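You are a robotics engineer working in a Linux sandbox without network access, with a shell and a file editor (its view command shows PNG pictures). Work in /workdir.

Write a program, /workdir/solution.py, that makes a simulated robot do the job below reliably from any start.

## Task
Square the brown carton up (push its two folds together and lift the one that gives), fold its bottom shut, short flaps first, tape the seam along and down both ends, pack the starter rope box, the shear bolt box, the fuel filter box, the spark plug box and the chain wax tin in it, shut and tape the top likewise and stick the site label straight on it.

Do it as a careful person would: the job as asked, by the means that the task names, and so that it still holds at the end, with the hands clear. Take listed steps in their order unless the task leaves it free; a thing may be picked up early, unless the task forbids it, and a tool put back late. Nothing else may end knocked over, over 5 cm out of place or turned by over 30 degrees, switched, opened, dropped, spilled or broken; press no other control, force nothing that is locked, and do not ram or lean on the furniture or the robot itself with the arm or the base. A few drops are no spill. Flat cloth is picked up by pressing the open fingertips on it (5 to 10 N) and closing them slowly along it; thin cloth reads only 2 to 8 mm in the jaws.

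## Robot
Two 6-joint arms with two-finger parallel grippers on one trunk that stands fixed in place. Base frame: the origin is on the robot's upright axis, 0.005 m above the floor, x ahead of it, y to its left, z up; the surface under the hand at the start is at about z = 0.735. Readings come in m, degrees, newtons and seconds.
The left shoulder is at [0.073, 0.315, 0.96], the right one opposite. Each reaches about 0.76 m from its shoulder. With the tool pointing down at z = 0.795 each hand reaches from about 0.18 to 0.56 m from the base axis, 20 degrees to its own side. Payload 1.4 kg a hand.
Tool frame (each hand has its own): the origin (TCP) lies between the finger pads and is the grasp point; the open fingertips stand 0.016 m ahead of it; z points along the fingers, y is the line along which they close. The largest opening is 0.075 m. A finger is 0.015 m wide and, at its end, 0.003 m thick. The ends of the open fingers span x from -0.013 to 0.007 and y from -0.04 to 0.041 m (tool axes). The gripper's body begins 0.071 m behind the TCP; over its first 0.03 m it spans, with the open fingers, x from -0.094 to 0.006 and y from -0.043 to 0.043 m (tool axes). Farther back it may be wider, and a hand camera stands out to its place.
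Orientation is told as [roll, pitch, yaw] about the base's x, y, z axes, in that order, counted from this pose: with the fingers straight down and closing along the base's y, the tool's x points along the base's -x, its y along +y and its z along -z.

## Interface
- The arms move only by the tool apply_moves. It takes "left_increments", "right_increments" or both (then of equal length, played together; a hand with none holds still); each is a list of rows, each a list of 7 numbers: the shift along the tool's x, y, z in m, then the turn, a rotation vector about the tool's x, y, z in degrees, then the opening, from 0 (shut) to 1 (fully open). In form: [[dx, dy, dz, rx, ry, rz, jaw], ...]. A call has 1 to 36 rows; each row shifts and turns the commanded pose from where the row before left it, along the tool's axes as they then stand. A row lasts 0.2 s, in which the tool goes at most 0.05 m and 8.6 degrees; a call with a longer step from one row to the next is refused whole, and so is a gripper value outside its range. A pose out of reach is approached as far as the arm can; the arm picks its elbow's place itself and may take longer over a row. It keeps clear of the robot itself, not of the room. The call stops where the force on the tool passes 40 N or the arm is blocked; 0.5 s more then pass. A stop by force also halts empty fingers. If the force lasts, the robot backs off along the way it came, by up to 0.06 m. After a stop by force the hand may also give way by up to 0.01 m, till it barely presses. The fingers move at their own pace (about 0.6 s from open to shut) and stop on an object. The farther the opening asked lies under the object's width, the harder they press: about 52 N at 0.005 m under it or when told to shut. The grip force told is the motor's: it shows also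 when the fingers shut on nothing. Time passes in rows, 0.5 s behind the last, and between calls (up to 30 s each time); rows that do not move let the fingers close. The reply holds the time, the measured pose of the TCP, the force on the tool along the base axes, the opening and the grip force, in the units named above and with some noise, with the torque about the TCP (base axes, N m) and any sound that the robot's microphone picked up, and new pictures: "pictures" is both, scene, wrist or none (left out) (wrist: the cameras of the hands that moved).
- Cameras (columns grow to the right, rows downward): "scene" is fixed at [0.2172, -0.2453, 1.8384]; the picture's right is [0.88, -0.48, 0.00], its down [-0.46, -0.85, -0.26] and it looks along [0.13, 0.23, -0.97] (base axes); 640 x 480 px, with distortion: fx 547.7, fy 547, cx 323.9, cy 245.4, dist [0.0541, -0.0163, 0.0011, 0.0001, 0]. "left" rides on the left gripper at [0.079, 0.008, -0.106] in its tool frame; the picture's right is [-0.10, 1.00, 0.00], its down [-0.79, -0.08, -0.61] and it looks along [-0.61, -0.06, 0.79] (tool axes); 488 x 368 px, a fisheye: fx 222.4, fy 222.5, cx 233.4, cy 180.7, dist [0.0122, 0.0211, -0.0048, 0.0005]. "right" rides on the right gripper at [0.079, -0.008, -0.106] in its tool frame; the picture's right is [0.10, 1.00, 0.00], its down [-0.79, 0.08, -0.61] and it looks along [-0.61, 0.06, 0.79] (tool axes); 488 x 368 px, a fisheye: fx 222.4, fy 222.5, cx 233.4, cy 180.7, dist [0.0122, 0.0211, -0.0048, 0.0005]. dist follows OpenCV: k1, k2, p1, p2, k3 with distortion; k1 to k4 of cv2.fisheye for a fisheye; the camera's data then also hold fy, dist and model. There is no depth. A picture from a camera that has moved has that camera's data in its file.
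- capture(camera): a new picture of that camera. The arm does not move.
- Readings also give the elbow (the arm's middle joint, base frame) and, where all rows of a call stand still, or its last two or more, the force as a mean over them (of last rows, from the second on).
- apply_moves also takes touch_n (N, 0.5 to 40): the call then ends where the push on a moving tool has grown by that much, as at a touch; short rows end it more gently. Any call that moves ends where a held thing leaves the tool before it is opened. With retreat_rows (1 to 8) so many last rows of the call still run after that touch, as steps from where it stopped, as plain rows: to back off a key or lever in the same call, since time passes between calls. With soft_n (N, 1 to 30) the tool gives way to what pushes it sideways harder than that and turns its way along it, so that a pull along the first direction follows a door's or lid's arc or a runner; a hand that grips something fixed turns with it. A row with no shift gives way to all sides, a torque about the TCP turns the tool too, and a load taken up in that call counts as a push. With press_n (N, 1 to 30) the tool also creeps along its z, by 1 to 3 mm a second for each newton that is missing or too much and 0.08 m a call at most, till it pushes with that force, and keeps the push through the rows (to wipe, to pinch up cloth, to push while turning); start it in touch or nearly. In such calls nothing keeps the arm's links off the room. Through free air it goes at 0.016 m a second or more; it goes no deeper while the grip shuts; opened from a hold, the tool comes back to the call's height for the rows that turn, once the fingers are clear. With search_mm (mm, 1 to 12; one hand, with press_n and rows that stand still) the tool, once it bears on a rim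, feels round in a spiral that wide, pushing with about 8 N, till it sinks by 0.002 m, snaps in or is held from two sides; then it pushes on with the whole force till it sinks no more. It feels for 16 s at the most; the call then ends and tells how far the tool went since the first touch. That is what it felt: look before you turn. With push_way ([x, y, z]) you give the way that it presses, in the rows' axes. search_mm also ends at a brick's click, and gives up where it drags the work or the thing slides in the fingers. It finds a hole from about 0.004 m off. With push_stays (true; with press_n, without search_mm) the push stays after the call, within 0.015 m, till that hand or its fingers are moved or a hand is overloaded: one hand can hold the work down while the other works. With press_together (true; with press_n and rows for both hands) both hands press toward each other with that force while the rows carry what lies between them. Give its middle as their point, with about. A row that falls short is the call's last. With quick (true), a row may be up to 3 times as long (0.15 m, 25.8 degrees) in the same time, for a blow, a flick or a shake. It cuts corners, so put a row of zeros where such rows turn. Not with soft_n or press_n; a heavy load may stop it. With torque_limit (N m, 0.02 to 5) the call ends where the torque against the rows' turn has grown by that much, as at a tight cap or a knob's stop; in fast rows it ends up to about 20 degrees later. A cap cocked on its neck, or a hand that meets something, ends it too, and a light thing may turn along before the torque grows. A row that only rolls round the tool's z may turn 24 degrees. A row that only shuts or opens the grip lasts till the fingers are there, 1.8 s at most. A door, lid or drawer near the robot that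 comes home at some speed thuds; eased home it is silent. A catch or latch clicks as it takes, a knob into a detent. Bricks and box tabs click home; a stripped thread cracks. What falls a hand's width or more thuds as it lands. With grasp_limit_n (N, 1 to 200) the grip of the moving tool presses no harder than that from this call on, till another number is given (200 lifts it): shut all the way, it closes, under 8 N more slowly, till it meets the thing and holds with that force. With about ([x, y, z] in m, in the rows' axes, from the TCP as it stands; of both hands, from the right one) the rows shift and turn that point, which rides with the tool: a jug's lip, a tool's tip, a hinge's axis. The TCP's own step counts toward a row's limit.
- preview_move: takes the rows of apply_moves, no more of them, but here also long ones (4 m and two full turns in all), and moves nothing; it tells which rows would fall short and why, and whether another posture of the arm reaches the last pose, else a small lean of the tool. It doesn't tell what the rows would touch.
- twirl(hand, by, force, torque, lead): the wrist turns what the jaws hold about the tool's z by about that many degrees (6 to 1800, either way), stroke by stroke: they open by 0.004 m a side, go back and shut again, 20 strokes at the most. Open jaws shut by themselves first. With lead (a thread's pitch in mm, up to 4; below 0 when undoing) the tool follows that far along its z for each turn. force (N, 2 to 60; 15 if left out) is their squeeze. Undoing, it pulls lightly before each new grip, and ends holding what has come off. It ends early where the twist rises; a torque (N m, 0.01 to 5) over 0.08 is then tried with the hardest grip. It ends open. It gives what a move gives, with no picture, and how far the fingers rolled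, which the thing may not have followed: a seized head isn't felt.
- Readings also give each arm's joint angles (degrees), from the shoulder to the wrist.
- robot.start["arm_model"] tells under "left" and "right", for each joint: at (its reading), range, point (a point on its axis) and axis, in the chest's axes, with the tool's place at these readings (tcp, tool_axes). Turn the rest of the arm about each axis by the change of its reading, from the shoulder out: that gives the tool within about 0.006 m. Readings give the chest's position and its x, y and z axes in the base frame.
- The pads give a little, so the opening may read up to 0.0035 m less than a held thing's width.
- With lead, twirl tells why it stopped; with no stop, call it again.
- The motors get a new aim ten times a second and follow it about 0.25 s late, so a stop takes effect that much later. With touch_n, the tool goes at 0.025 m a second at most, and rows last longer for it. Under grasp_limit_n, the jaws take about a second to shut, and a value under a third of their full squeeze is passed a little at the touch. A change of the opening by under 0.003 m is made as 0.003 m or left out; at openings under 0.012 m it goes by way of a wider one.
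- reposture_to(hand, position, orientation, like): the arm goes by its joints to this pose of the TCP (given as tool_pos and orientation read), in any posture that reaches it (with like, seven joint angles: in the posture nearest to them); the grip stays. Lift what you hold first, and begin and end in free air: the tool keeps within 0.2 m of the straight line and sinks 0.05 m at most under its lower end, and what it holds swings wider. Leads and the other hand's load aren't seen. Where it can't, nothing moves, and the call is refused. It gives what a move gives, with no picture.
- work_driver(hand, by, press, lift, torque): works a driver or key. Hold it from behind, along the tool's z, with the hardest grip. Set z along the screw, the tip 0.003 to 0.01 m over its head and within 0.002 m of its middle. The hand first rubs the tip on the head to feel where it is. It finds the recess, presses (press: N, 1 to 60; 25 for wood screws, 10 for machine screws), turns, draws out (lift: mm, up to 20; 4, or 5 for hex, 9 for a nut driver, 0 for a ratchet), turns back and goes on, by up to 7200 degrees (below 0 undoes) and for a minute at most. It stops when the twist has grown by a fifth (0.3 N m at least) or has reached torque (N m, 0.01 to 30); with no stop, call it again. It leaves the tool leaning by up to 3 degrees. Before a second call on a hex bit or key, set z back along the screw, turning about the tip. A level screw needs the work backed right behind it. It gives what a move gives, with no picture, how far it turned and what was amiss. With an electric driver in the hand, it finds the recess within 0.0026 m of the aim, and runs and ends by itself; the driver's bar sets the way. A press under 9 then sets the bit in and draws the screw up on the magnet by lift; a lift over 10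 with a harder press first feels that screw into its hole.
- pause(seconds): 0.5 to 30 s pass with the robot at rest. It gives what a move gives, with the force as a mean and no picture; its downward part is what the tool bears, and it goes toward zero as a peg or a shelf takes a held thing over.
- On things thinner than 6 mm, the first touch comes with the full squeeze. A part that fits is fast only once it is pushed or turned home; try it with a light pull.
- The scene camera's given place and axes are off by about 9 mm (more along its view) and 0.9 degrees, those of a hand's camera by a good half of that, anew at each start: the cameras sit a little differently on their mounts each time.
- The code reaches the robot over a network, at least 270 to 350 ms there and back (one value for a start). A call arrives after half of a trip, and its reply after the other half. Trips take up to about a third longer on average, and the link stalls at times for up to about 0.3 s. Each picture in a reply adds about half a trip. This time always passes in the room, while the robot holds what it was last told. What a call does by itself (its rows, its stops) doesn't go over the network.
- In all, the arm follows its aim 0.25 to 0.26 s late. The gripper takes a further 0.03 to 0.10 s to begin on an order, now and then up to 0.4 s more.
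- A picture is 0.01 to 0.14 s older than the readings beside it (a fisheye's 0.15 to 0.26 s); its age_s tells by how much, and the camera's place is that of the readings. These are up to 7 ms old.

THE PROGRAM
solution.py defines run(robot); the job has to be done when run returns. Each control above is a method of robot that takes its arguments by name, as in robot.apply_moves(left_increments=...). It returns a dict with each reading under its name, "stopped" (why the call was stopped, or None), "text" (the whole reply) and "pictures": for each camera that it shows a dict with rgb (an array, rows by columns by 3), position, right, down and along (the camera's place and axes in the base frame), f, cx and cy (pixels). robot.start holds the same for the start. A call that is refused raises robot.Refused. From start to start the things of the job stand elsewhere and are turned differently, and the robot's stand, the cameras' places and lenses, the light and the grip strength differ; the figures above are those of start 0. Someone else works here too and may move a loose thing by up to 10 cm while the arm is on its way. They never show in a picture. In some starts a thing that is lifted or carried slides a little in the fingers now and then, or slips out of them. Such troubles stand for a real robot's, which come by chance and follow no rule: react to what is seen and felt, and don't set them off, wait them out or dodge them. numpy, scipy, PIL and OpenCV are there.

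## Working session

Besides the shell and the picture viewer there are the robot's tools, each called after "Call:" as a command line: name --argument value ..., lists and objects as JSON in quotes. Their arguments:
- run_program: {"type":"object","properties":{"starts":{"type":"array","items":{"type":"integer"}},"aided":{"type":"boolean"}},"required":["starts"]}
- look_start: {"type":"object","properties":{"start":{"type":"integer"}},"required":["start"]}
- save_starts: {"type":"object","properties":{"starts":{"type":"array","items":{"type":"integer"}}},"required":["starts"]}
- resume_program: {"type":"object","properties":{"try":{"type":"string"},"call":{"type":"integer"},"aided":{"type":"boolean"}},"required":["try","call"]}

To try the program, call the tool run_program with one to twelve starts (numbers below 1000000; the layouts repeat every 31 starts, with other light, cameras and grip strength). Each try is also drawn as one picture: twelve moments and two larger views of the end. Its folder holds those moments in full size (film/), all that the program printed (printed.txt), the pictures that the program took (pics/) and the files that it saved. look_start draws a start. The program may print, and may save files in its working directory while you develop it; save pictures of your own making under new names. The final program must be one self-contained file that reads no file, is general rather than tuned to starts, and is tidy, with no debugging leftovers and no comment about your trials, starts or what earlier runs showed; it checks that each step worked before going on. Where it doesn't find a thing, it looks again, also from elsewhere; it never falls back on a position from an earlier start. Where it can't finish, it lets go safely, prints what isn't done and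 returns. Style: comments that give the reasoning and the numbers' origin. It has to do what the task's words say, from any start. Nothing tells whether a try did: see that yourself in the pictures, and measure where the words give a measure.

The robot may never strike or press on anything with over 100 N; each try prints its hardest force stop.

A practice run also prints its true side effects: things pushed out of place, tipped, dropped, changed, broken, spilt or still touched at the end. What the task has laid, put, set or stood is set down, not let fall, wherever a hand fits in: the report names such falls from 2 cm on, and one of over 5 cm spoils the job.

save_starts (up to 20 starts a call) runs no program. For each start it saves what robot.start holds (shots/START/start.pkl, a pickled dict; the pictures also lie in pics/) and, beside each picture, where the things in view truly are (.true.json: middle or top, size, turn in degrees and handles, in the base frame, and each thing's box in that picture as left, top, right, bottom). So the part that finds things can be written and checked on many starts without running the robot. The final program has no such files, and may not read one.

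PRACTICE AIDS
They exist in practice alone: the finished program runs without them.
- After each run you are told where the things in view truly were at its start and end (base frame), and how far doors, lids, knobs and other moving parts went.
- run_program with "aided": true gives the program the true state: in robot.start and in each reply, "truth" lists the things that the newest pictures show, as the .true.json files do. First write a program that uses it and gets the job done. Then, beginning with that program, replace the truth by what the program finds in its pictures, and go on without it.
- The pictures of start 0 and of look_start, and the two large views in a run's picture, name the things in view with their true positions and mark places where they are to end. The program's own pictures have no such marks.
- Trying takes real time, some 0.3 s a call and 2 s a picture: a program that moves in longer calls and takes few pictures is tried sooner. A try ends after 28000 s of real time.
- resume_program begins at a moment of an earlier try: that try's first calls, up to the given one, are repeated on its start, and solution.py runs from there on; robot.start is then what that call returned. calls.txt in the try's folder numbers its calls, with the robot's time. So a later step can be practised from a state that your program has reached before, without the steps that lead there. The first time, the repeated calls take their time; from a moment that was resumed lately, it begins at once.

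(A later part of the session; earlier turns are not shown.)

```bash
cd /workdir && cat src/e_sight.py src/f_things.py
```

```text
# ---------------------------------------------------------------- finding things in pictures

# Colours with the table taken as neutral grey of brightness 1: the hue and how far it may be off,
# the least and greatest saturation, and the least brightness.
COLOURS = {"card": (31, 7, 0.25, 0.6, 0.35), "tape": (29, 9, 0.55, 1, 0.35),
           "blue": (220, 20, 0.22, 1, 0.6), "red": (0, 11, 0.28, 1, 0.5),
           "green": (124, 30, 0.22, 1, 0.4), "yellow": (47, 8, 0.36, 1, 0.6),
           "orange": (20, 7, 0.36, 1, 0.6), "gun": (14, 24, 0.45, 1, 0.45),
           "white": (0, 360, -1, 0.16, 1.3), "table": (0, 360, -1, 0.09, 0.62)}


def ramp(value, width):
    return np.clip(value / width, -1, 1)


def sample(image, pixels):
    """An image's values at pixels of any shape; zero outside."""
    grid = np.float32(pixels).reshape(len(pixels), -1, 2)
    values = cv2.remap(image, grid, None, cv2.INTER_LINEAR)
    return values.reshape(pixels.shape[:-1] + image.shape[2:])


def rims(faces, count=6):
    """Points round each face, close enough together for a fisheye's bent lines."""
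    shares = (np.arange(count) / count)[:, None]
    points = faces[:, :, None] + (np.roll(faces, -1, 1) - faces)[:, :, None] * shares
    return points.reshape(len(faces), -1, 3)


def silhouette(view, faces):
    mask = np.zeros(view.rgb.shape[:2], np.uint8)
    points = apply(view.inverse, rims(faces))
    for outline in view.pixels(points[points[..., 2].max(1) > 0]):
        cv2.fillPoly(mask, [np.int32(outline * 16)], 1, shift=4)
    return mask


def unhidden(view):
    """1 where a picture shows the room, 0 where it shows the robot, a load or the lens's rim."""
    rows, columns = view.rgb.shape[:2]
    hidden = np.uint8(norm(np.dstack(np.meshgrid(range(columns), range(rows))) - view.centre)
                      > 1.08 * view.focal[0])
    for arm, (_, gap) in view.states.items():
        frames = arm.links(view.joints(arm))
        wedge = np.array([[a[i - 1], a[i], b[i], b[i - 1]] for a, b in zip(FINGER, FINGER[1:])
                          for i in range(4)]) + gap / 2 * Y
        hidden |= silhouette(view, apply(frames[-1], np.vstack([wedge, wedge * [1, -1, 1], PALM])))
        balls = moved(view.inverse, body_balls(frames))
        for ball in balls[(balls[:, 3] > 0.01) & (balls[:, 2] > balls[:, 3])]:
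            size = view.focal[0] * np.arcsin(ball[3] / norm(ball[:3]))
            cv2.circle(hidden, np.int32(view.pixels(ball[:3])).tolist(), int(size), 1, -1)
    for arm, load in view.loads.items():
        for pose, half in load.blocks:
            hidden |= silhouette(view, apply(arm.links(view.joints(arm))[-1] @ pose, CUBE * half))
    return 1 - cv2.dilate(hidden, np.ones((9, 9)))


def balance(views):
    """Learn the table's colour in one camera: the bluish grey among all that is seen at its height."""
    ground = np.mgrid[0.3:0.62:0.01, -0.45:0.45:0.01, 0:1].reshape(3, -1).T
    shown = np.vstack([sample(view.rgb * unhidden(view)[..., None], view.project(ground))
                       for view in views]).astype(float)
    shown = shown[shown.min(1) > 50]
    warmth = (shown[:, 0] - shown[:, 2]) / shown.sum(1)
    low, high = np.percentile(warmth, [8, 40])
    return np.median(shown[(warmth > low) & (warmth < high)], axis=0)


def prepare(view):
    if not view.maps:
        view.maps["hsv"] = cv2.cvtColor(np.float32(view.rgb / view.arm.grey), cv2.COLOR_RGB2HSV)
        view.maps["unhidden"] = unhidden(view)


def evidence(view, colour):
    """For each pixel: 1 if it has the colour, -1 if not, 0 if that can't be told."""
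    prepare(view)
    if colour not in view.maps:
        hue, saturation, value = np.moveaxis(view.maps["hsv"], -1, 0)
        middle, off, least, most, bright = COLOURS[colour]
        found = np.min([ramp(off - np.abs(wrap(hue - middle)), 3), ramp(value - bright, 0.15),
                        ramp(saturation - least, 0.1)], axis=0)
        pale = ramp(most + 0.04 * (most == 1) - saturation, 0.04)
        # What is too deep a brown for card may be tape on it as well as the roll beside it.
        found = np.minimum(found, np.maximum(pale, 0) if colour == "card" else pale)
        # Closing wipes out print and slits.
        found = cv2.morphologyEx(np.float32(found), cv2.MORPH_CLOSE, np.ones((5, 5)))
        view.maps[colour] = found * view.maps["unhidden"]
    return view.maps[colour]


CELL = 0.005
GROUND = np.dstack(np.mgrid[0.05:0.95:CELL, -0.85:0.85:CELL])


def from_above(views, colour, height):
    """What the views say of a colour on a level plane; only what lies in it shows alike in all."""
    plane = np.dstack([GROUND, np.full(GROUND.shape[:2], height)])
    said = np.array([sample(evidence(view, colour), view.project(plane))
                     / norm(plane - view.pose[:3, 3]) ** 2 for view in views])
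    return np.float32(said.sum(0) / (np.abs(said).sum(0) + 0.3))


def likely_places(plan, faces, yaws):
    """(score, x, y, yaw) for each yaw, best first: where the faces, seen from above, lie on the
    colour and have none of it round them."""
    reach = int(norm(faces[..., :2]).max() / CELL) + 4
    places = []
    for yaw in yaws:
        inside = np.zeros((2 * reach + 1,) * 2, np.float32)
        for face in apply(turn(Z, yaw), faces):
            cv2.fillPoly(inside, [np.int32((face[:, 1::-1] / CELL + reach) * 16)], 1, shift=4)
        around = cv2.dilate(inside, np.ones((7, 7))) - inside
        score = cv2.filter2D(plan, -1, inside / inside.sum() - around / around.sum(),
                             borderType=cv2.BORDER_CONSTANT) / 2
        places.append((score.max(), *GROUND.reshape(-1, 2)[score.argmax()], yaw))
    return sorted(places, reverse=True)


def outline_misses(view, colour, faces, reach, in_sight):
    """Along a model's outline: which of its rim points show, their outward normals and lengths in
    the picture, and how far out (in pixels; nan if nowhere near) the colour ends there."""
    ends = view.project(rims(faces, 12))
    middles = ends[:, 1::2].reshape(-1, 2)
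    along = (np.roll(ends[:, ::2], -1, 1) - ends[:, ::2]).reshape(-1, 2)
    normals = unit(along[:, ::-1] * [1, -1])
    mask = np.float32(cv2.morphologyEx(silhouette(view, faces), cv2.MORPH_CLOSE, np.ones((9, 9))))
    sides = sample(mask, middles - 1.5 * normals) - sample(mask, middles + 1.5 * normals)
    shows = np.flatnonzero((np.abs(sides) > 0.6) & (sample(in_sight, middles) > 0))
    if not len(shows):
        return shows, np.zeros((0, 2)), np.zeros(0), np.zeros(0)
    normals = normals[shows] * np.sign(sides[shows, None])
    steps = np.arange(-reach - 3, reach + 3.1, 0.5)
    profile = sample(evidence(view, colour), middles[shows, None] + steps[:, None] * normals[:, None])
    runs = cv2.blur(profile, (5, 1))
    inner, outer = runs[:, 3:-9], -runs[:, 9:-3]
    edge = (inner + outer) * (np.minimum(inner, outer) > 0.25)
    best = (edge * (1 - 0.25 * (steps[6:-6] / max(reach, 8)) ** 2)).argmax(1)
    misses = np.where(edge.max(1) > 0, steps[6:-6][best], np.nan)
    return shows, normals, np.minimum(norm(along[shows]), 25), misses


Fit = namedtuple("Fit", "values match shown doubt")
# How far from the outline, in pixels, the edges are sought in each round of a fit.
FROM_AFAR = (30, 25, 20, 14, 10, 7, 5, 4, 3, 3)


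def unscreened(view, point, blocks):
    """1 where a picture shows neither the robot nor one of the blocks that are nearer than a point."""
    prepare(view)
    mask, eye = view.maps["unhidden"], view.pose[:3, 3]
    for pose, half in blocks:
        if norm(pose[:3, 3] - eye) < norm(point - eye):
            mask = mask & ~silhouette(view, apply(pose, CUBE * half))
    return mask


def fit(views, model, values, doubt, reaches=FROM_AFAR[3:], screens=()):
    """Adjust a model's values until its outlines lie on the colours' edges in all the views.

    model(values) gives {colour: faces}. match is the share of the outline that lies within two
    pixels of an edge, shown the outline's length in pixels, doubt what is left of the first doubt.
    """
    first, doubt = np.array(values, float), np.array(doubt, float)
    values = first.copy()
    middle = np.vstack(list(model(values).values())).mean((0, 1))
    sights = [unscreened(view, middle, screens) for view in views]
    for reach in reaches:
        parts = model(values)
        varied = [model(values + change) for change in np.diag(doubt * 1e-3)]
        normal, slope = np.eye(len(values)), (first - values) / doubt
        matched = shown = 0.0
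        for colour, faces in parts.items():
            points = np.array([rims(each[colour], 12)[:, 1::2].reshape(-1, 3)
                               for each in [parts] + varied])
            for view, in_sight in zip(views, sights):
                shows, normals, lengths, misses = outline_misses(view, colour, faces, max(reach, 6), in_sight)
                pixels = view.project(points[:, shows])
                effect = ((pixels[1:] - pixels[0]) * normals).sum(-1) / 1e-3
                # About every 20 pixels of outline count as one measurement good to a pixel; close
                # by, where a pixel is under 1.5 mm, that is the unit instead.
                size = np.maximum(0.0015 * view.focal[0] / norm(points[0, shows] - view.pose[:3, 3]), 1)
                lengths = lengths / size
                weights = np.nan_to_num(lengths / 20 / (size ** 2 + (2.5 * misses / reach) ** 2))
                normal += effect * weights @ effect.T
                slope += effect @ (weights * np.nan_to_num(misses))
                matched += lengths[np.abs(misses) <= 2 * size].sum()
                shown += lengths.sum()
        values += np.linalg.solve(normal, slope) * doubt
    return Fit(values, matched / max(shown, 1), shown, np.sqrt(np.diag(inv(normal))) * doubt)


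# ---------------------------------------------------------------- the things on the table

class Thing:
    """A rigid thing that lies on the table: how it looks, the room it takes, and where it is."""

    def __init__(self, name, colour, faces, boxes, yaws, height=0.0, weight=0.0, centre=(0, 0, 0)):
        self.name, self.colour, self.faces, self.boxes = name, colour, faces, boxes
        self.yaws = yaws  # the ways it may lie
        self.height = height  # of its frame over the table
        self.weight, self.centre = weight, centre
        self.pose = None  # while it is not found yet, in a hand or packed
        self.home = None  # where it was first taken from
        self.arm = None  # the one on its side of the table
        self.neighbours = []

    def blocks(self):
        return [] if self.pose is None else [block(*box, self.pose) for box in self.boxes]

    def screens(self):
        """The blocks of the other things that are high enough to hide a part of this one."""
        blocks = [each for other in self.neighbours for each in Thing.blocks(other)]
        return [(pose, half) for pose, half in blocks if pose[2, 3] + half[2] > 0.02]

    def facing(self, tool):
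        return self.pose

    def as_load(self, tool, pose=None):
        """What a tool will carry that grasps the thing where it lies, or holds it at a pose."""
        seat = inv(tool) @ (self.facing(tool) if pose is None else pose)
        blocks = [block(*box, seat) for box in self.boxes]
        return Load(self, self.weight, apply(seat, self.centre), seat, blocks, balls_on(blocks))

    def fit_at(self, views, x, y, yaw):
        def model(v):
            return {self.colour: apply(placed(v[0], v[1], self.height, v[2]), self.faces)}
        return fit(views, model, [x, y, yaw], [0.02, 0.02, 12 if len(self.yaws) > 1 else 1e-3],
                   screens=self.screens())

    def take(self, values):
        self.pose = placed(*values[:2], self.height, values[2])

    def accept(self, found):
        """Take a fit's values if it is good; less will do if it only confirms what was believed."""
        stayed = self.pose is not None and norm(found.values[:2] - self.pose[:2, 3]) < 0.012
        good = found.match > (0.4 if stayed else 0.55) and found.shown > 100
        if good:
            self.take(found.values)
        return good

    def refit(self, views):
        """Correct the pose by views in which the thing should be about where it was."""
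        return self.accept(self.fit_at(views, *self.pose[:2, 3], yaw_of(self.pose)))

    def fits_on(self, views, free):
        level = self.height + self.faces[..., 2].mean()
        plan = np.where(free, from_above(views, self.colour, level), -1)
        return [self.fit_at(views, x, y, yaw)
                for score, x, y, yaw in likely_places(plan, self.faces, self.yaws)[:6] if score > 0.15]

    def best_fit(self, views, free):
        """Look for the thing where it was and on all the free cells of the ground plan."""
        fits = self.fits_on(views, free)
        if self.pose is not None:
            fits.append(self.fit_at(views, *self.pose[:2, 3], yaw_of(self.pose)))
        return max(fits, key=lambda found: found.match, default=Fit(np.zeros(3), 0, 0, None))


class Gun(Thing):
    width, grip = 0.022, 200  # of its handle; as hard as the jaws can

    def __init__(self):
        super().__init__("tape gun", "gun", np.vstack([GUN_HANDLE, GUN_ROLL]), GUN_BOXES,
                         range(-110, 71, 10), GUN_HALF, 4.3, (0.015, -0.005, 0))

    @staticmethod
    def grasp(pitch=34):
        """Across the handle, just behind the roll. More pitch would put the camera on the handle."""
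        return hand([-0.04 - 0.0012 * max(25 - pitch, 0), HANDLE_Y, -0.015], 0, pitch)

    def grasps(self):
        for pitch in (34, 28, 20, 10, 0):
            yield (34 - pitch) / 3000, [Aim(shift(z=height) @ self.pose @ self.grasp(pitch), 0.05)
                                        for height in (0.08, 0)]


class Good(Thing):
    """One of the things to pack; its frame is in the middle of its foot."""

    grip = 12  # newtons; a light box is spoilt by a hard grip

    def __init__(self, name, colour, size):
        self.size = length, width, height = size
        self.width, self.round = width, length == width
        box = (-length / 2, length / 2, -width / 2, width / 2, 0, height)
        outline = circle(0, 0, length / 2) if self.round else rectangle(*box[:4])
        super().__init__(name, colour, prism(outline, 0, height), [box],
                         [0] if self.round else range(0, 180, 30), 0.0, 0.7, height / 2 * Z)

    def facing(self, tool):
        """Of its poses that look alike, the one whose y is nearest to the tool's."""
        off = wrap(yaw_of(tool @ turn(Z, 90)) - 90 - yaw_of(self.pose))
        return self.pose @ turn(Z, off if self.round else 180 * (abs(off) > 90))

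    def grasp(self, pitch=-3, lean=0):
        """Across its width, half way down. Held off its middle, it would swivel between the pads."""
        return hand([0.012 * sin(pitch), 0, self.size[2] / 2 + 0.002], 0, pitch, lean)

    def grasps(self):
        outward = np.degrees(np.arctan2(*(self.pose - self.arm.shoulder)[1::-1, 3]))
        yaws = outward + np.arange(-75, 76, 25) if self.round else yaw_of(self.pose) + np.array([0, 180])
        for yaw, pitch, lean in itertools.product(yaws, (-5, -2, 1, 5, 12, 24, 36, 48, -12),
                                                  (0, -8, 8, -16, 16)):
            pose = placed(*self.pose[:3, 3], yaw) @ self.grasp(pitch, lean)
            yield (abs(pitch) / 6000 + abs(lean) / 2000 + abs(wrap(yaw - outward)) / 1e5,
                   [Aim(shift(z=height) @ pose, min(self.width + 0.022, OPENING)) for height in (0.06, 0.03, 0)])


class Carton(Thing):
    """The carton, with its frame on the table under its middle. It changes shape: corner is the
    angle between its walls, flaps how far each is folded in, and tilt how it rests."""

    name, colour, yaws, height, pose = "carton", "card", range(-135, -40, 5), 0.0, None

    def __init__(self):
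        self.corner, self.flaps, self.tilt = 2.0, np.zeros(8), turn(X, 90)
        self.taped = False  # whether the flaps at +z are

    def at(self, pose):
        """A likeness of the carton at another pose."""
        other = copy.copy(self)
        other.pose, other.flaps = pose, self.flaps.copy()
        return other

    def become(self, other):
        vars(self).update(vars(other))

    def tipped(self, goal):
        """Its likeness after a quarter turn away from the robot. When it then stands, its ends are
        renamed so that +z is up."""
        other = self.at(goal)
        other.tilt = (turn(Y, 90) @ inv(ahead(self.pose)) @ self.pose @ self.tilt).round()
        if other.tilt[2, 2] < 0:
            other.tilt, other.flaps = other.tilt @ turn(Y, 180), np.roll(self.flaps, 4)
            other.corner, other.taped = 180 - self.corner, False
        if other.tilt[2, 2] > 0:
            other.pose, other.tilt = goal @ other.tilt, np.eye(4)
        other.yaws = yaw_of(other.pose) + np.arange(-40, 41, 8)
        return other

    @property
    def stands(self):
        return self.tilt[2, 2] > 0.5

    def holds(self, pose):
        return (np.abs(inv(self.pose) @ pose)[:2, 3] < [LONG / 2, SHORT / 2]).all()

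    def shape(self, corner, flaps):
        faces = apply(self.tilt, carton_faces(corner, flaps))
        return faces - faces[..., 2].min() * Z

    @property
    def faces(self):
        return self.shape(self.corner, self.flaps)

    @property
    def boxes(self):
        return [np.c_[self.faces.min((0, 1)), self.faces.max((0, 1))].ravel()]

    @property
    def body(self):
        """The frame in its middle."""
        return resting(self.pose, self.tilt, carton_faces(self.corner, self.flaps))

    @property
    def top(self):
        """The frame between the hinges of the standing carton's upper long flaps."""
        return self.body @ shift(z=HEIGHT / 2)

    def blocks(self):
        if self.pose is None:
            return []
        return [block(-length / 2, length / 2, -CARD, 0, 0, depth, self.body @ pose)
                for pose, length, depth in carton_panels(self.corner, self.flaps)]

    def fit_at(self, views, x, y, yaw):
        def model(v):
            return {"card": apply(placed(v[0], v[1], 0, v[2]),
                                  self.shape(v[3], np.r_[v[4:], self.flaps[4:]]))}
        return fit(views, model, [x, y, yaw, self.corner, *self.flaps[:4]],
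                   [0.03, 0.03, 10, 10, *np.where(self.taped, 0.01, 2 + self.flaps[:4] / 10)], FROM_AFAR,
                   self.screens())

    def take(self, values):
        super().take(values)
        self.corner, self.flaps[:4] = values[3] if values[3] > AJAR else 2.0, values[4:]
        self.yaws = values[2] + np.arange(-80, 81, 8)

    def fits_on(self, views, free):
        """Until it is tipped up, it may have opened by any angle."""
        believed, fits = self.corner, []
        opening = self.pose is not None and np.allclose(self.tilt, turn(X, 90))
        for self.corner in (2, 25, 55, 85) if opening else [believed]:
            fits += super().fits_on(views, free)
            fits += [self.fit_at(views, *self.pose[:2, 3], yaw_of(self.pose))] if opening else []
        self.corner = believed
        return fits
```

```bash
cd /workdir && cat src/g_bench.py src/h_carrying.py
```

```text
# ---------------------------------------------------------------- looking and finding ways

AMPLE = 0.015  # more clearance than this is no better: a hand gets within about 5 mm of its aim
Choice = namedtuple("Choice", "score room option")


def clearance(arm, path, blocks):
    frames = arm.links(arm.joints_for(np.array([aim.pose for aim in path]))[0])
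    return distance_to(blocks, arm_balls(frames, arm.gap, arm.load)).min()


def room(arm, path, blocks, load=None):
    """The least clearance along a path of aims; a degree from a joint's stop counts as 1.5 mm.
    Only the fingers and what they hold may touch the table."""
    q, margin = arm.joints_for(np.array([aim.pose for aim in path]))
    if margin.min() < 0:
        return -1.0
    frames = arm.links(q)
    gap = max(arm.gap if aim.gap is None else aim.gap for aim in path)
    spare = min(0.0015 * margin.min(), (body_balls(frames) @ [0, 0, 1, -1]).min() + 0.005,
                distance_to(blocks, arm_balls(frames, gap, load or arm.load)).min())
    # For a push the hand is sent farther than it gets, and the robot refuses that near its chest.
    sent = [at + GIVE * arm.torques(links, apply(aim.pose, aim.at), aim.force)
            for at, links, aim in zip(q, frames, path) if spare > 0 and norm(aim.force) > 6]
    return min(spare, distance_to(CHEST, body_balls(arm.links(sent))).min()) if sent else spare


def rate(options, room_for):
    """Of (cost, option) pairs, the one with the most room beyond its cost."""
    chosen = Choice(-1.0, -1.0, None)
    for cost, option in sorted(options, key=lambda pair: pair[0]):
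        if AMPLE - cost <= chosen.score:
            break
        spare = min(room_for(option), AMPLE)
        if spare > 0 and spare - cost > chosen.score:
            chosen = Choice(spare - cost, spare, option)
    return chosen


def needed(option, what):
    if option is None:
        raise Failed(f"there is no room to {what}")
    return option


def choose(options, room_for, what):
    return needed(rate(options, room_for).option, what)


def best_path(arm, options, blocks, load=None):
    return rate(options, lambda path: room(arm, path, blocks, load)).option


def best_room(arm, options, blocks, load=None):
    return rate(options, lambda path: room(arm, path, blocks, load)).room


def choose_path(arm, options, blocks, what):
    return needed(best_path(arm, options, blocks), what)


def swept_by(arm, path, load=None):
    return [each for aim in path for each in
            arm_blocks(arm.links(arm.joints_for(aim.pose)[0]), aim.gap or 0, load or arm.load)]


def carried(change, path):
    """A path that has gone along with a thing's change of pose."""
    return [aim._replace(pose=change @ aim.pose, force=change[:3, :3] @ aim.force) for aim in path]


class Bench(Rig):
    """The robot at its table, with all that lies on it."""

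    def __init__(self, robot):
        super().__init__(robot)
        self.table = None
        self.leaflet = Thing("leaflet", "white", LEAFLET_SHEET, LEAFLET_BOXES, range(-30, 31, 10))
        self.carton = Carton()
        self.gun = Gun()
        self.label = Thing("label", "white", LABEL_SHEET, FEEDER_BOXES, range(-60, 61, 10),
                           FEEDER_HEIGHT)
        self.goods = [Good(name, *looks) for name, looks in GOODS.items()]
        self.things = [self.leaflet, self.carton, self.gun, self.label, *self.goods]
        self.loose = [*self.goods, self.gun]
        for thing in self.things:  # the leaflet stands behind them all
            thing.neighbours = [other for other in self.things[1:] if other is not thing]
        self.dice = np.random.default_rng(0)

    def obstacles(self, *but):
        return CHEST + [each for thing in self.things if thing not in but for each in thing.blocks()]

    def fixtures(self):
        """What has to stay where it is."""
        return self.obstacles(self.carton, *self.loose)

    def other(self, arm):
        return self.arms[arm is self.left]

    def other_arm(self, arm, aim=None):
        """The other arm as obstacles: where it is, or at an aim."""
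        return swept_by(self.other(arm), [aim or self.other(arm).aim])

    def on_table(self, points):
        """How far points are inside the table's rim."""
        inside = np.asarray(points)[..., :2] - self.table[:2, 3]
        return (TABLE_HALF - np.abs(inside @ self.table[:2, :2])).min(-1)

    def route(self, arm, goal, blocks, berth=0.03):
        """Joint angles that lead to an aim round the blocks: the shortest way through poses
        scattered above the straight one, of which only as many legs are checked as need be."""
        gap = max(arm.gap, goal.gap or 0)
        ends = np.array([arm.aim.pose, goal.pose])
        q = arm.joints_for(ends)[0]
        near = q[0] + (q[1] - q[0]) * self.dice.uniform(-0.1, 1.1, (300, 1)) + self.dice.normal(0, 12, (300, 6))
        near[:, 1:3] -= self.dice.uniform(0, 30, (300, 2))  # shoulder and elbow raise the hand
        nodes, margin = arm.joints_for(np.vstack([*(shift(z=z) @ ends for z in (0.04, 0.08, 0.14, 0.2)),
                                                  arm.links(near)[:, -1]]))
        nodes = np.vstack([q, nodes[margin > 6]])

        def clearance(joints):
            return distance_to([*blocks, block(-2, 2, -2, 2, -1, 0)], arm_balls(arm.links(joints), gap, arm.load))

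        # A swing gives things a wide berth, except near its ends where they are closer.
        spare = clearance(q)

        def clear(joints):
            least = np.minimum(spare - 0.003 + berth / 60 * norm(joints[:, None] - q), berth).min(1)
            return clearance(joints) >= least

        nodes = nodes[clear(nodes)]
        cost, checked = norm((nodes[:, None] - nodes) * SWEEP) + 10, set()
        while len(checked) < 300:
            before, chain = dijkstra(cost, indices=0, return_predecessors=True)[1], [1]
            while chain[0] > 0:
                chain.insert(0, before[chain[0]])
            if chain[0] < 0:
                break
            legs = [leg for leg in zip(chain, chain[1:]) if leg not in checked]
            if not legs:
                return nodes[chain[1:]]
            a, b = legs[0]
            checked.add((a, b))
            if not clear(np.linspace(nodes[a], nodes[b], int(cost[a, b] / 4))).all():
                cost[a, b] = cost[b, a] = np.inf
        if berth > 0.01:
            return self.route(arm, goal, blocks, berth / 2)
        raise Failed(f"the {arm.name} arm finds no free way")

    def travel(self, goals):
        """Take arms through free air to their aims: together if they stay apart, else in turn."""
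        for arm, goal in goals.items():
            if goal.gap is not None:
                arm.aim = arm.aim._replace(gap=goal.gap)
        if len(goals) == 2:
            ways = eased({arm: self.route(arm, goals[arm], self.obstacles()) for arm in goals})
            left, right = (arm.links(ways[arm]) for arm in self.arms)
            if all(distance_to(arm_blocks(a, OPENING, self.left.load),
                               arm_balls(b, OPENING, self.right.load)) > 0.03
                   for a, b in zip(left, right)):
                self.swing(ways)
                return
        for arm in sorted(goals, key=lambda arm: -room(arm, [goals[arm]], self.other_arm(arm))):
            self.swing(eased({arm: self.route(arm, goals[arm], self.obstacles() + self.other_arm(arm))}))

    def viewpoint(self, arm, point, distance, blocks, aside=0.0):
        """A pose from which a hand's camera, on its own side of a point, looks down at it."""
        way = np.degrees(np.arctan2(*(point - arm.shoulder[:3, 3])[1::-1])) - arm.side * (15 + aside)
        options = []
        for yaw, pitch, further in itertools.product(range(-40, 41, 20), (-10, 5, 20, 35, 50),
                                                     (1, 0.8, 1.2, 1.5)):
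            # The middle of what the fingers leave of the picture is 20 degrees off their line.
            pose = (hand(point, way + yaw, pitch) @ turn(Y, -20) @ shift(z=-distance * further)
                    @ turn(Y, 20) @ shift(*FINGERTIP - arm.mount[:3, 3]))
            options.append(((abs(yaw) + abs(pitch - 25)) / 4000 + abs(further - 1) / 50, Aim(pose)))
        return rate(options, lambda aim: room(arm, [aim], blocks) - 0.015).option

    def views_of(self, point, arms, distance=0.36, aside=0.0):
        goals = {}
        for arm in arms:
            # An arm that stays, or whose pose is chosen already, is in the way of this one.
            beside = self.other_arm(arm, *goals.values()) if goals or len(arms) == 1 else []
            goals[arm] = self.viewpoint(arm, point, distance, self.obstacles() + beside, aside) or arm.aim
        self.travel(goals)
        return self.look(arms)

    def approach(self, paths, watched=False):
        """Bring hands to the start of their paths. An idle arm that is in the way or is to watch
        goes first, if it can to where it sees the carton."""
        for arm, path in paths.items():
            idle, swept = self.other(arm), swept_by(arm, path)
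            if idle not in paths and (watched or clearance(idle, [idle.aim], swept) < 0.05):
                blocks = self.obstacles() + self.other_arm(idle) + [(at, half + 0.05) for at, half in swept]
                aims = (self.viewpoint(idle, point, 0.36, blocks, 15)
                        for point in np.linspace(self.carton.body[:3, 3], [0.5, 0.45 * idle.side, 0], 4))
                self.travel({idle: next(filter(None, aims), idle.aim)})
        self.travel({arm: path[0] for arm, path in paths.items()})

    def free_for(self, thing):
        """The cells of the ground plan on which to look for a thing: the gun and the leaflet have
        the colours of several others."""
        cells = np.dstack([GROUND, np.zeros(GROUND.shape) + 0.01])[:, :, None]
        alike = [each for other in (self.gun, self.leaflet) if other is not thing
                 for each in other.blocks()]
        return (self.on_table(GROUND) > -0.03) & (distance_to(alike, cells) > 0)

    def seen_in(self, thing, views):
        """Whether the views show a thing, where it was or elsewhere; its pose is then set."""
        return (thing.pose is not None and thing.refit(views)
                or thing.accept(thing.best_fit(views, self.free_for(thing))))

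    def find(self, thing, views=()):
        """Locate a thing in the views at hand; failing that, look at it, and then all round."""
        if views and self.seen_in(thing, views):
            return
        arms = [arm for arm in self.arms if not arm.load.blocks]
        if thing.pose is not None:
            middle = apply(thing.pose, thing.faces.mean((0, 1)))
            nearest = min(arms, key=lambda arm: norm(arm.shoulder[:3, 3] - middle))
            for distance, aside in ((0.38, 0), (0.45, -25)):
                views = self.views_of(middle, arms if thing is self.carton else [nearest], distance, aside)
                if self.seen_in(thing, views):
                    return
        views = []
        for arm in arms:
            for x, y in ((0.45, 0.05), (0.6, 0.3), (0.55, 0.55), (0.35, 0.45)):
                views += self.views_of(np.array([x, y * arm.side, 0]), [arm], 0.4, -15)
        if not self.seen_in(thing, views):
            raise Failed(f"the {thing.name} is nowhere to be seen")

    def reach_for(self, thing, plan):
        """Bring hands to the start of the paths that plan() gives, and return these paths as they
        have to run for where the thing is seen from there: it may have been moved meanwhile."""
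        for _ in range(4):
            paths, before = plan(), thing.pose
            self.approach(paths, thing is self.carton)
            views = self.look(self.arms if thing is self.carton else list(paths))
            if not thing.refit(views):
                self.find(thing, views)
            elif (np.abs(change_of(before, thing.pose)) < [0.012] * 3 + [6] * 3).all():
                return {arm: carried(thing.pose @ inv(before), path) for arm, path in paths.items()}
            if norm(change_of(before, thing.pose)[:3]) > 0.03:
                break
        raise Failed(f"the {thing.name} is not where the hands expect it")

    def reach_for_carton(self, options, what, arms=None):
        """The same at the carton, for each hand by the best of its options(arm)."""
        return self.reach_for(self.carton, lambda: {
            arm: choose_path(arm, options(arm), self.obstacles(self.carton), what) for arm in arms or self.arms})

    def survey(self):
        """Look all round, calibrate arms and cameras, and find the table and all that is on it."""
        views = []
        for q in SURVEY:
            self.swing(eased({arm: [q] for arm in self.arms}), gap=0)
            views += self.look()
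        points = calibrate(views, self.arms)
        for arm in self.arms:
            arm.grey = balance([view for view in views if view.arm is arm])
        _, x, y, yaw = likely_places(from_above(views, "table", 0), TABLE_TOP, range(-24, 25, 3))[0]
        top = fit(views, lambda v: {"table": apply(nudge(v), TABLE_TOP)}, [x, y, 0, 0, 0, yaw],
                  [0.05, 0.05, 0.01, 1, 1, 3], FROM_AFAR)
        if top.match < 0.4:
            raise Failed("the table's rim is not to be seen")
        self.table = placed(*top.values[:2], 0, top.values[5])
        for arm in self.arms:
            arm.shoulder = self.table @ inv(nudge(top.values)) @ arm.shoulder
            arm.aim = arm.aim._replace(pose=arm.pose)
        for view in views:
            view.place()
        # Nothing on the table but the leaflet is higher than the feeder.
        high = points[(self.on_table(points) > 0) & (np.abs(points[:, 2] - 0.18) < 0.09)]
        self.leaflet.pose = placed(*np.median(high, axis=0)[:2], 0, yaw) @ shift(-0.09, -0.02)
        for _ in range(3):
            self.leaflet.take(self.leaflet.fit_at(views, *self.leaflet.pose[:2, 3],
                                                  yaw_of(self.leaflet.pose)).values)
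        for thing in [thing for thing in self.things[1:] if not self.seen_in(thing, views)]:
            self.find(thing)
        for thing in self.loose:
            thing.arm = self.left if (inv(self.table) @ thing.pose)[1, 3] > 0 else self.right
        self.gun.arm = self.right


# ---------------------------------------------------------------- taking and putting down

def persist(step, bench, *arguments):
    """Do a step that starts from what it sees; try again if it fails."""
    for tries_left in (3, 2, 1, 0):
        try:
            return step(bench, *arguments)
        except Failed as trouble:
            recover(bench)
            if not tries_left:
                raise
            print(f"Once more, since {trouble}.")


def recover(bench):
    """Get both hands into free air, and look for what has slipped out of them."""
    lost = []
    for arm in bench.arms:
        thing = arm.load.thing
        if thing and arm.gap < thing.width - 0.012:
            lost.append(release(arm))
        elif not thing and arm.gap > arm.aim.gap + 0.0015:  # they are shut on a flap
            bench.move({arm: [Aim(arm.pose, 0.03)]}, rest=2)
        ways = [((back + up) / 100, [Aim(shift(z=up) @ arm.pose @ shift(z=-back) @ turn(Y, -pitch))])
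                for back, up, pitch in ((0, 0, 0), (0, 0.06, 0), (0.06, 0, 0), (0.05, 0.04, 0),
                                        (0.05, 0.1, 10), (0.05, 0.15, 20))]
        for blocks in (bench.obstacles() + bench.other_arm(arm), CHEST):
            path = best_path(arm, ways, blocks)
            if path:
                bench.move({arm: path}, speed=0.06)
                break
    for thing in lost:
        bench.find(thing)


def release(arm):
    """Note that an arm's load now lies below where it was held."""
    thing, pose = arm.load.thing, arm.pose @ arm.load.seat
    thing.take([*pose[:2, 3], yaw_of(pose)])
    arm.load = Load()
    return thing


def best_grasp(bench, thing, room_after):
    """The path to a grasp for which room_after(load) says that the thing can be put down."""
    blocks = bench.obstacles(thing)

    def room_for(path):
        spare = room(thing.arm, path, blocks)
        return min(spare, room_after(thing.as_load(path[-1].pose))) if spare > 0 else spare

    return rate(thing.grasps(), room_for).option


def take(bench, thing, room_after=lambda load: AMPLE):
    """Grasp and lift a thing, unless it is held already."""
    arm = thing.arm
    if arm.load.thing is thing:
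        return
    path = bench.reach_for(thing, lambda: {
        arm: needed(best_grasp(bench, thing, room_after), f"take the {thing.name}")})[arm]
    bench.move({arm: path}, speed=0.06)
    if norm(arm.miss) < 0.012:
        bench.move({arm: [path[-1]._replace(gap=0)]}, grasp_limit_n=thing.grip)
    LOG('  take', thing.name, STATE(bench, [arm]))
    if abs(arm.gap - thing.width) > 0.007:
        bench.move({arm: [path[-1]] * 2 + path[::-1]}, speed=0.06)
        raise Failed(f"the grasp missed the {thing.name}")
    thing.home = thing.pose if thing.home is None else thing.home
    arm.load, thing.pose = thing.as_load(arm.pose), None
    bench.move({arm: [Aim(shift(z=0.05) @ path[-1].pose)]}, speed=0.06)


def check_hold(arm):
    if arm.gap < arm.load.thing.width - 0.012:
        raise Failed(f"the {arm.load.thing.name} has slipped out")


def gauge(bench, arm):
    """See how a load sits in the jaws: it may have slid or swivelled between them."""
    def pose(v):
        return arm.pose @ nudge([v[0], 0, v[1], 0, v[2], 0]) @ arm.load.seat

    thing, (view,) = arm.load.thing, bench.look([arm])
    check_hold(arm)
    del view.loads[arm]
    found = fit([view], lambda v: {thing.colour: apply(pose(v), thing.faces)}, [0, 0, 0],
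                [0.006, 0.006, 6], FROM_AFAR)
    LOG('  gauge #%d' % G.n, thing.name, found.values * [1e3, 1e3, 1], found.match, found.shown, found.doubt * [1e3, 1e3, 1])
    if found.match > 0.5:
        arm.load = thing.as_load(arm.pose, pose(found.values))


def lowering(pose, load):
    """The path that sets a load down at a pose, with the gap to which the jaws will open."""
    return [Aim(shift(z=height) @ pose @ inv(load.seat), min(load.thing.width + 0.02, OPENING))
            for height in (0.06, 0.01, -0.001)]


def held(path):
    """A path with the jaws left as they are."""
    return [aim._replace(gap=None) for aim in path]


def set_down(bench, arm, path):
    """Follow a path with the jaws shut, open them at its end and go back along it."""
    bench.move({arm: held(path)}, speed=0.06)
    LOG('  down', STATE(bench, [arm]))
    check_hold(arm)
    release(arm)
    bench.move({arm: [path[-1]] * 2 + path[::-1]}, speed=0.08)


def parking_places(bench, thing, keep_out):
    """Free places for a thing; they cost least where it is easily taken again, far from the carton."""
    arm, blocks = thing.arm, bench.obstacles(thing)
    places = np.array([placed(*arm.shoulder[:2, 3], thing.height, way * arm.side) @ placed(far, 0, 0, yaw)
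                       for way in range(-45, 91, 3) for far in np.arange(0.2, 0.63, 0.02) for yaw in (0, -35, 35)])
    around = moved(places, balls_on([block(*box) for box in thing.boxes]))
    places = places[(bench.on_table(around).min(1) > 0.015) & (distance_to(blocks, around) > 0.03)
                    & (distance_to(keep_out, around) > 0.025)]
    q, margin = arm.joints_for(places @ thing.grasp())
    spare = np.minimum(0.001 * margin, distance_to(blocks, arm_balls(arm.links(q), OPENING)))
    costs = (0.006 * (spare < 0.005) + np.clip(AMPLE - spare, 0, AMPLE) / 4
             + np.maximum(0.36 - norm((places - bench.carton.pose)[:, :3, 3]), 0) / 50)
    return list(zip(costs, places))


def put(bench, thing, places):
    """Put a thing at the best of some (cost, pose) places."""
    blocks = bench.obstacles(thing)

    def best_place(load):
        return rate(places, lambda pose: room(thing.arm, lowering(pose, load), blocks, load))

    take(bench, thing, lambda load: best_place(load).room)
    arm = thing.arm
    path = lowering(needed(best_place(arm.load).option, f"put the {thing.name} down"), arm.load)
    bench.approach({arm: held(path)})
    set_down(bench, arm, path)
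    bench.find(thing, bench.look([arm]))


def take_for(bench, thing, room_after):
    """Take a thing by a grasp that suits some work. If it lies or is held such that there is none,
    it is first put where it can be taken better."""
    load = thing.arm.load
    if room_after(load) <= 0 if load.thing is thing else not best_grasp(bench, thing, room_after):
        LOG('  regrasp', thing.name)
        put(bench, thing, parking_places(bench, thing, [hull(bench.carton, bench.carton.pose, 0.02)]))
    take(bench, thing, room_after)
```

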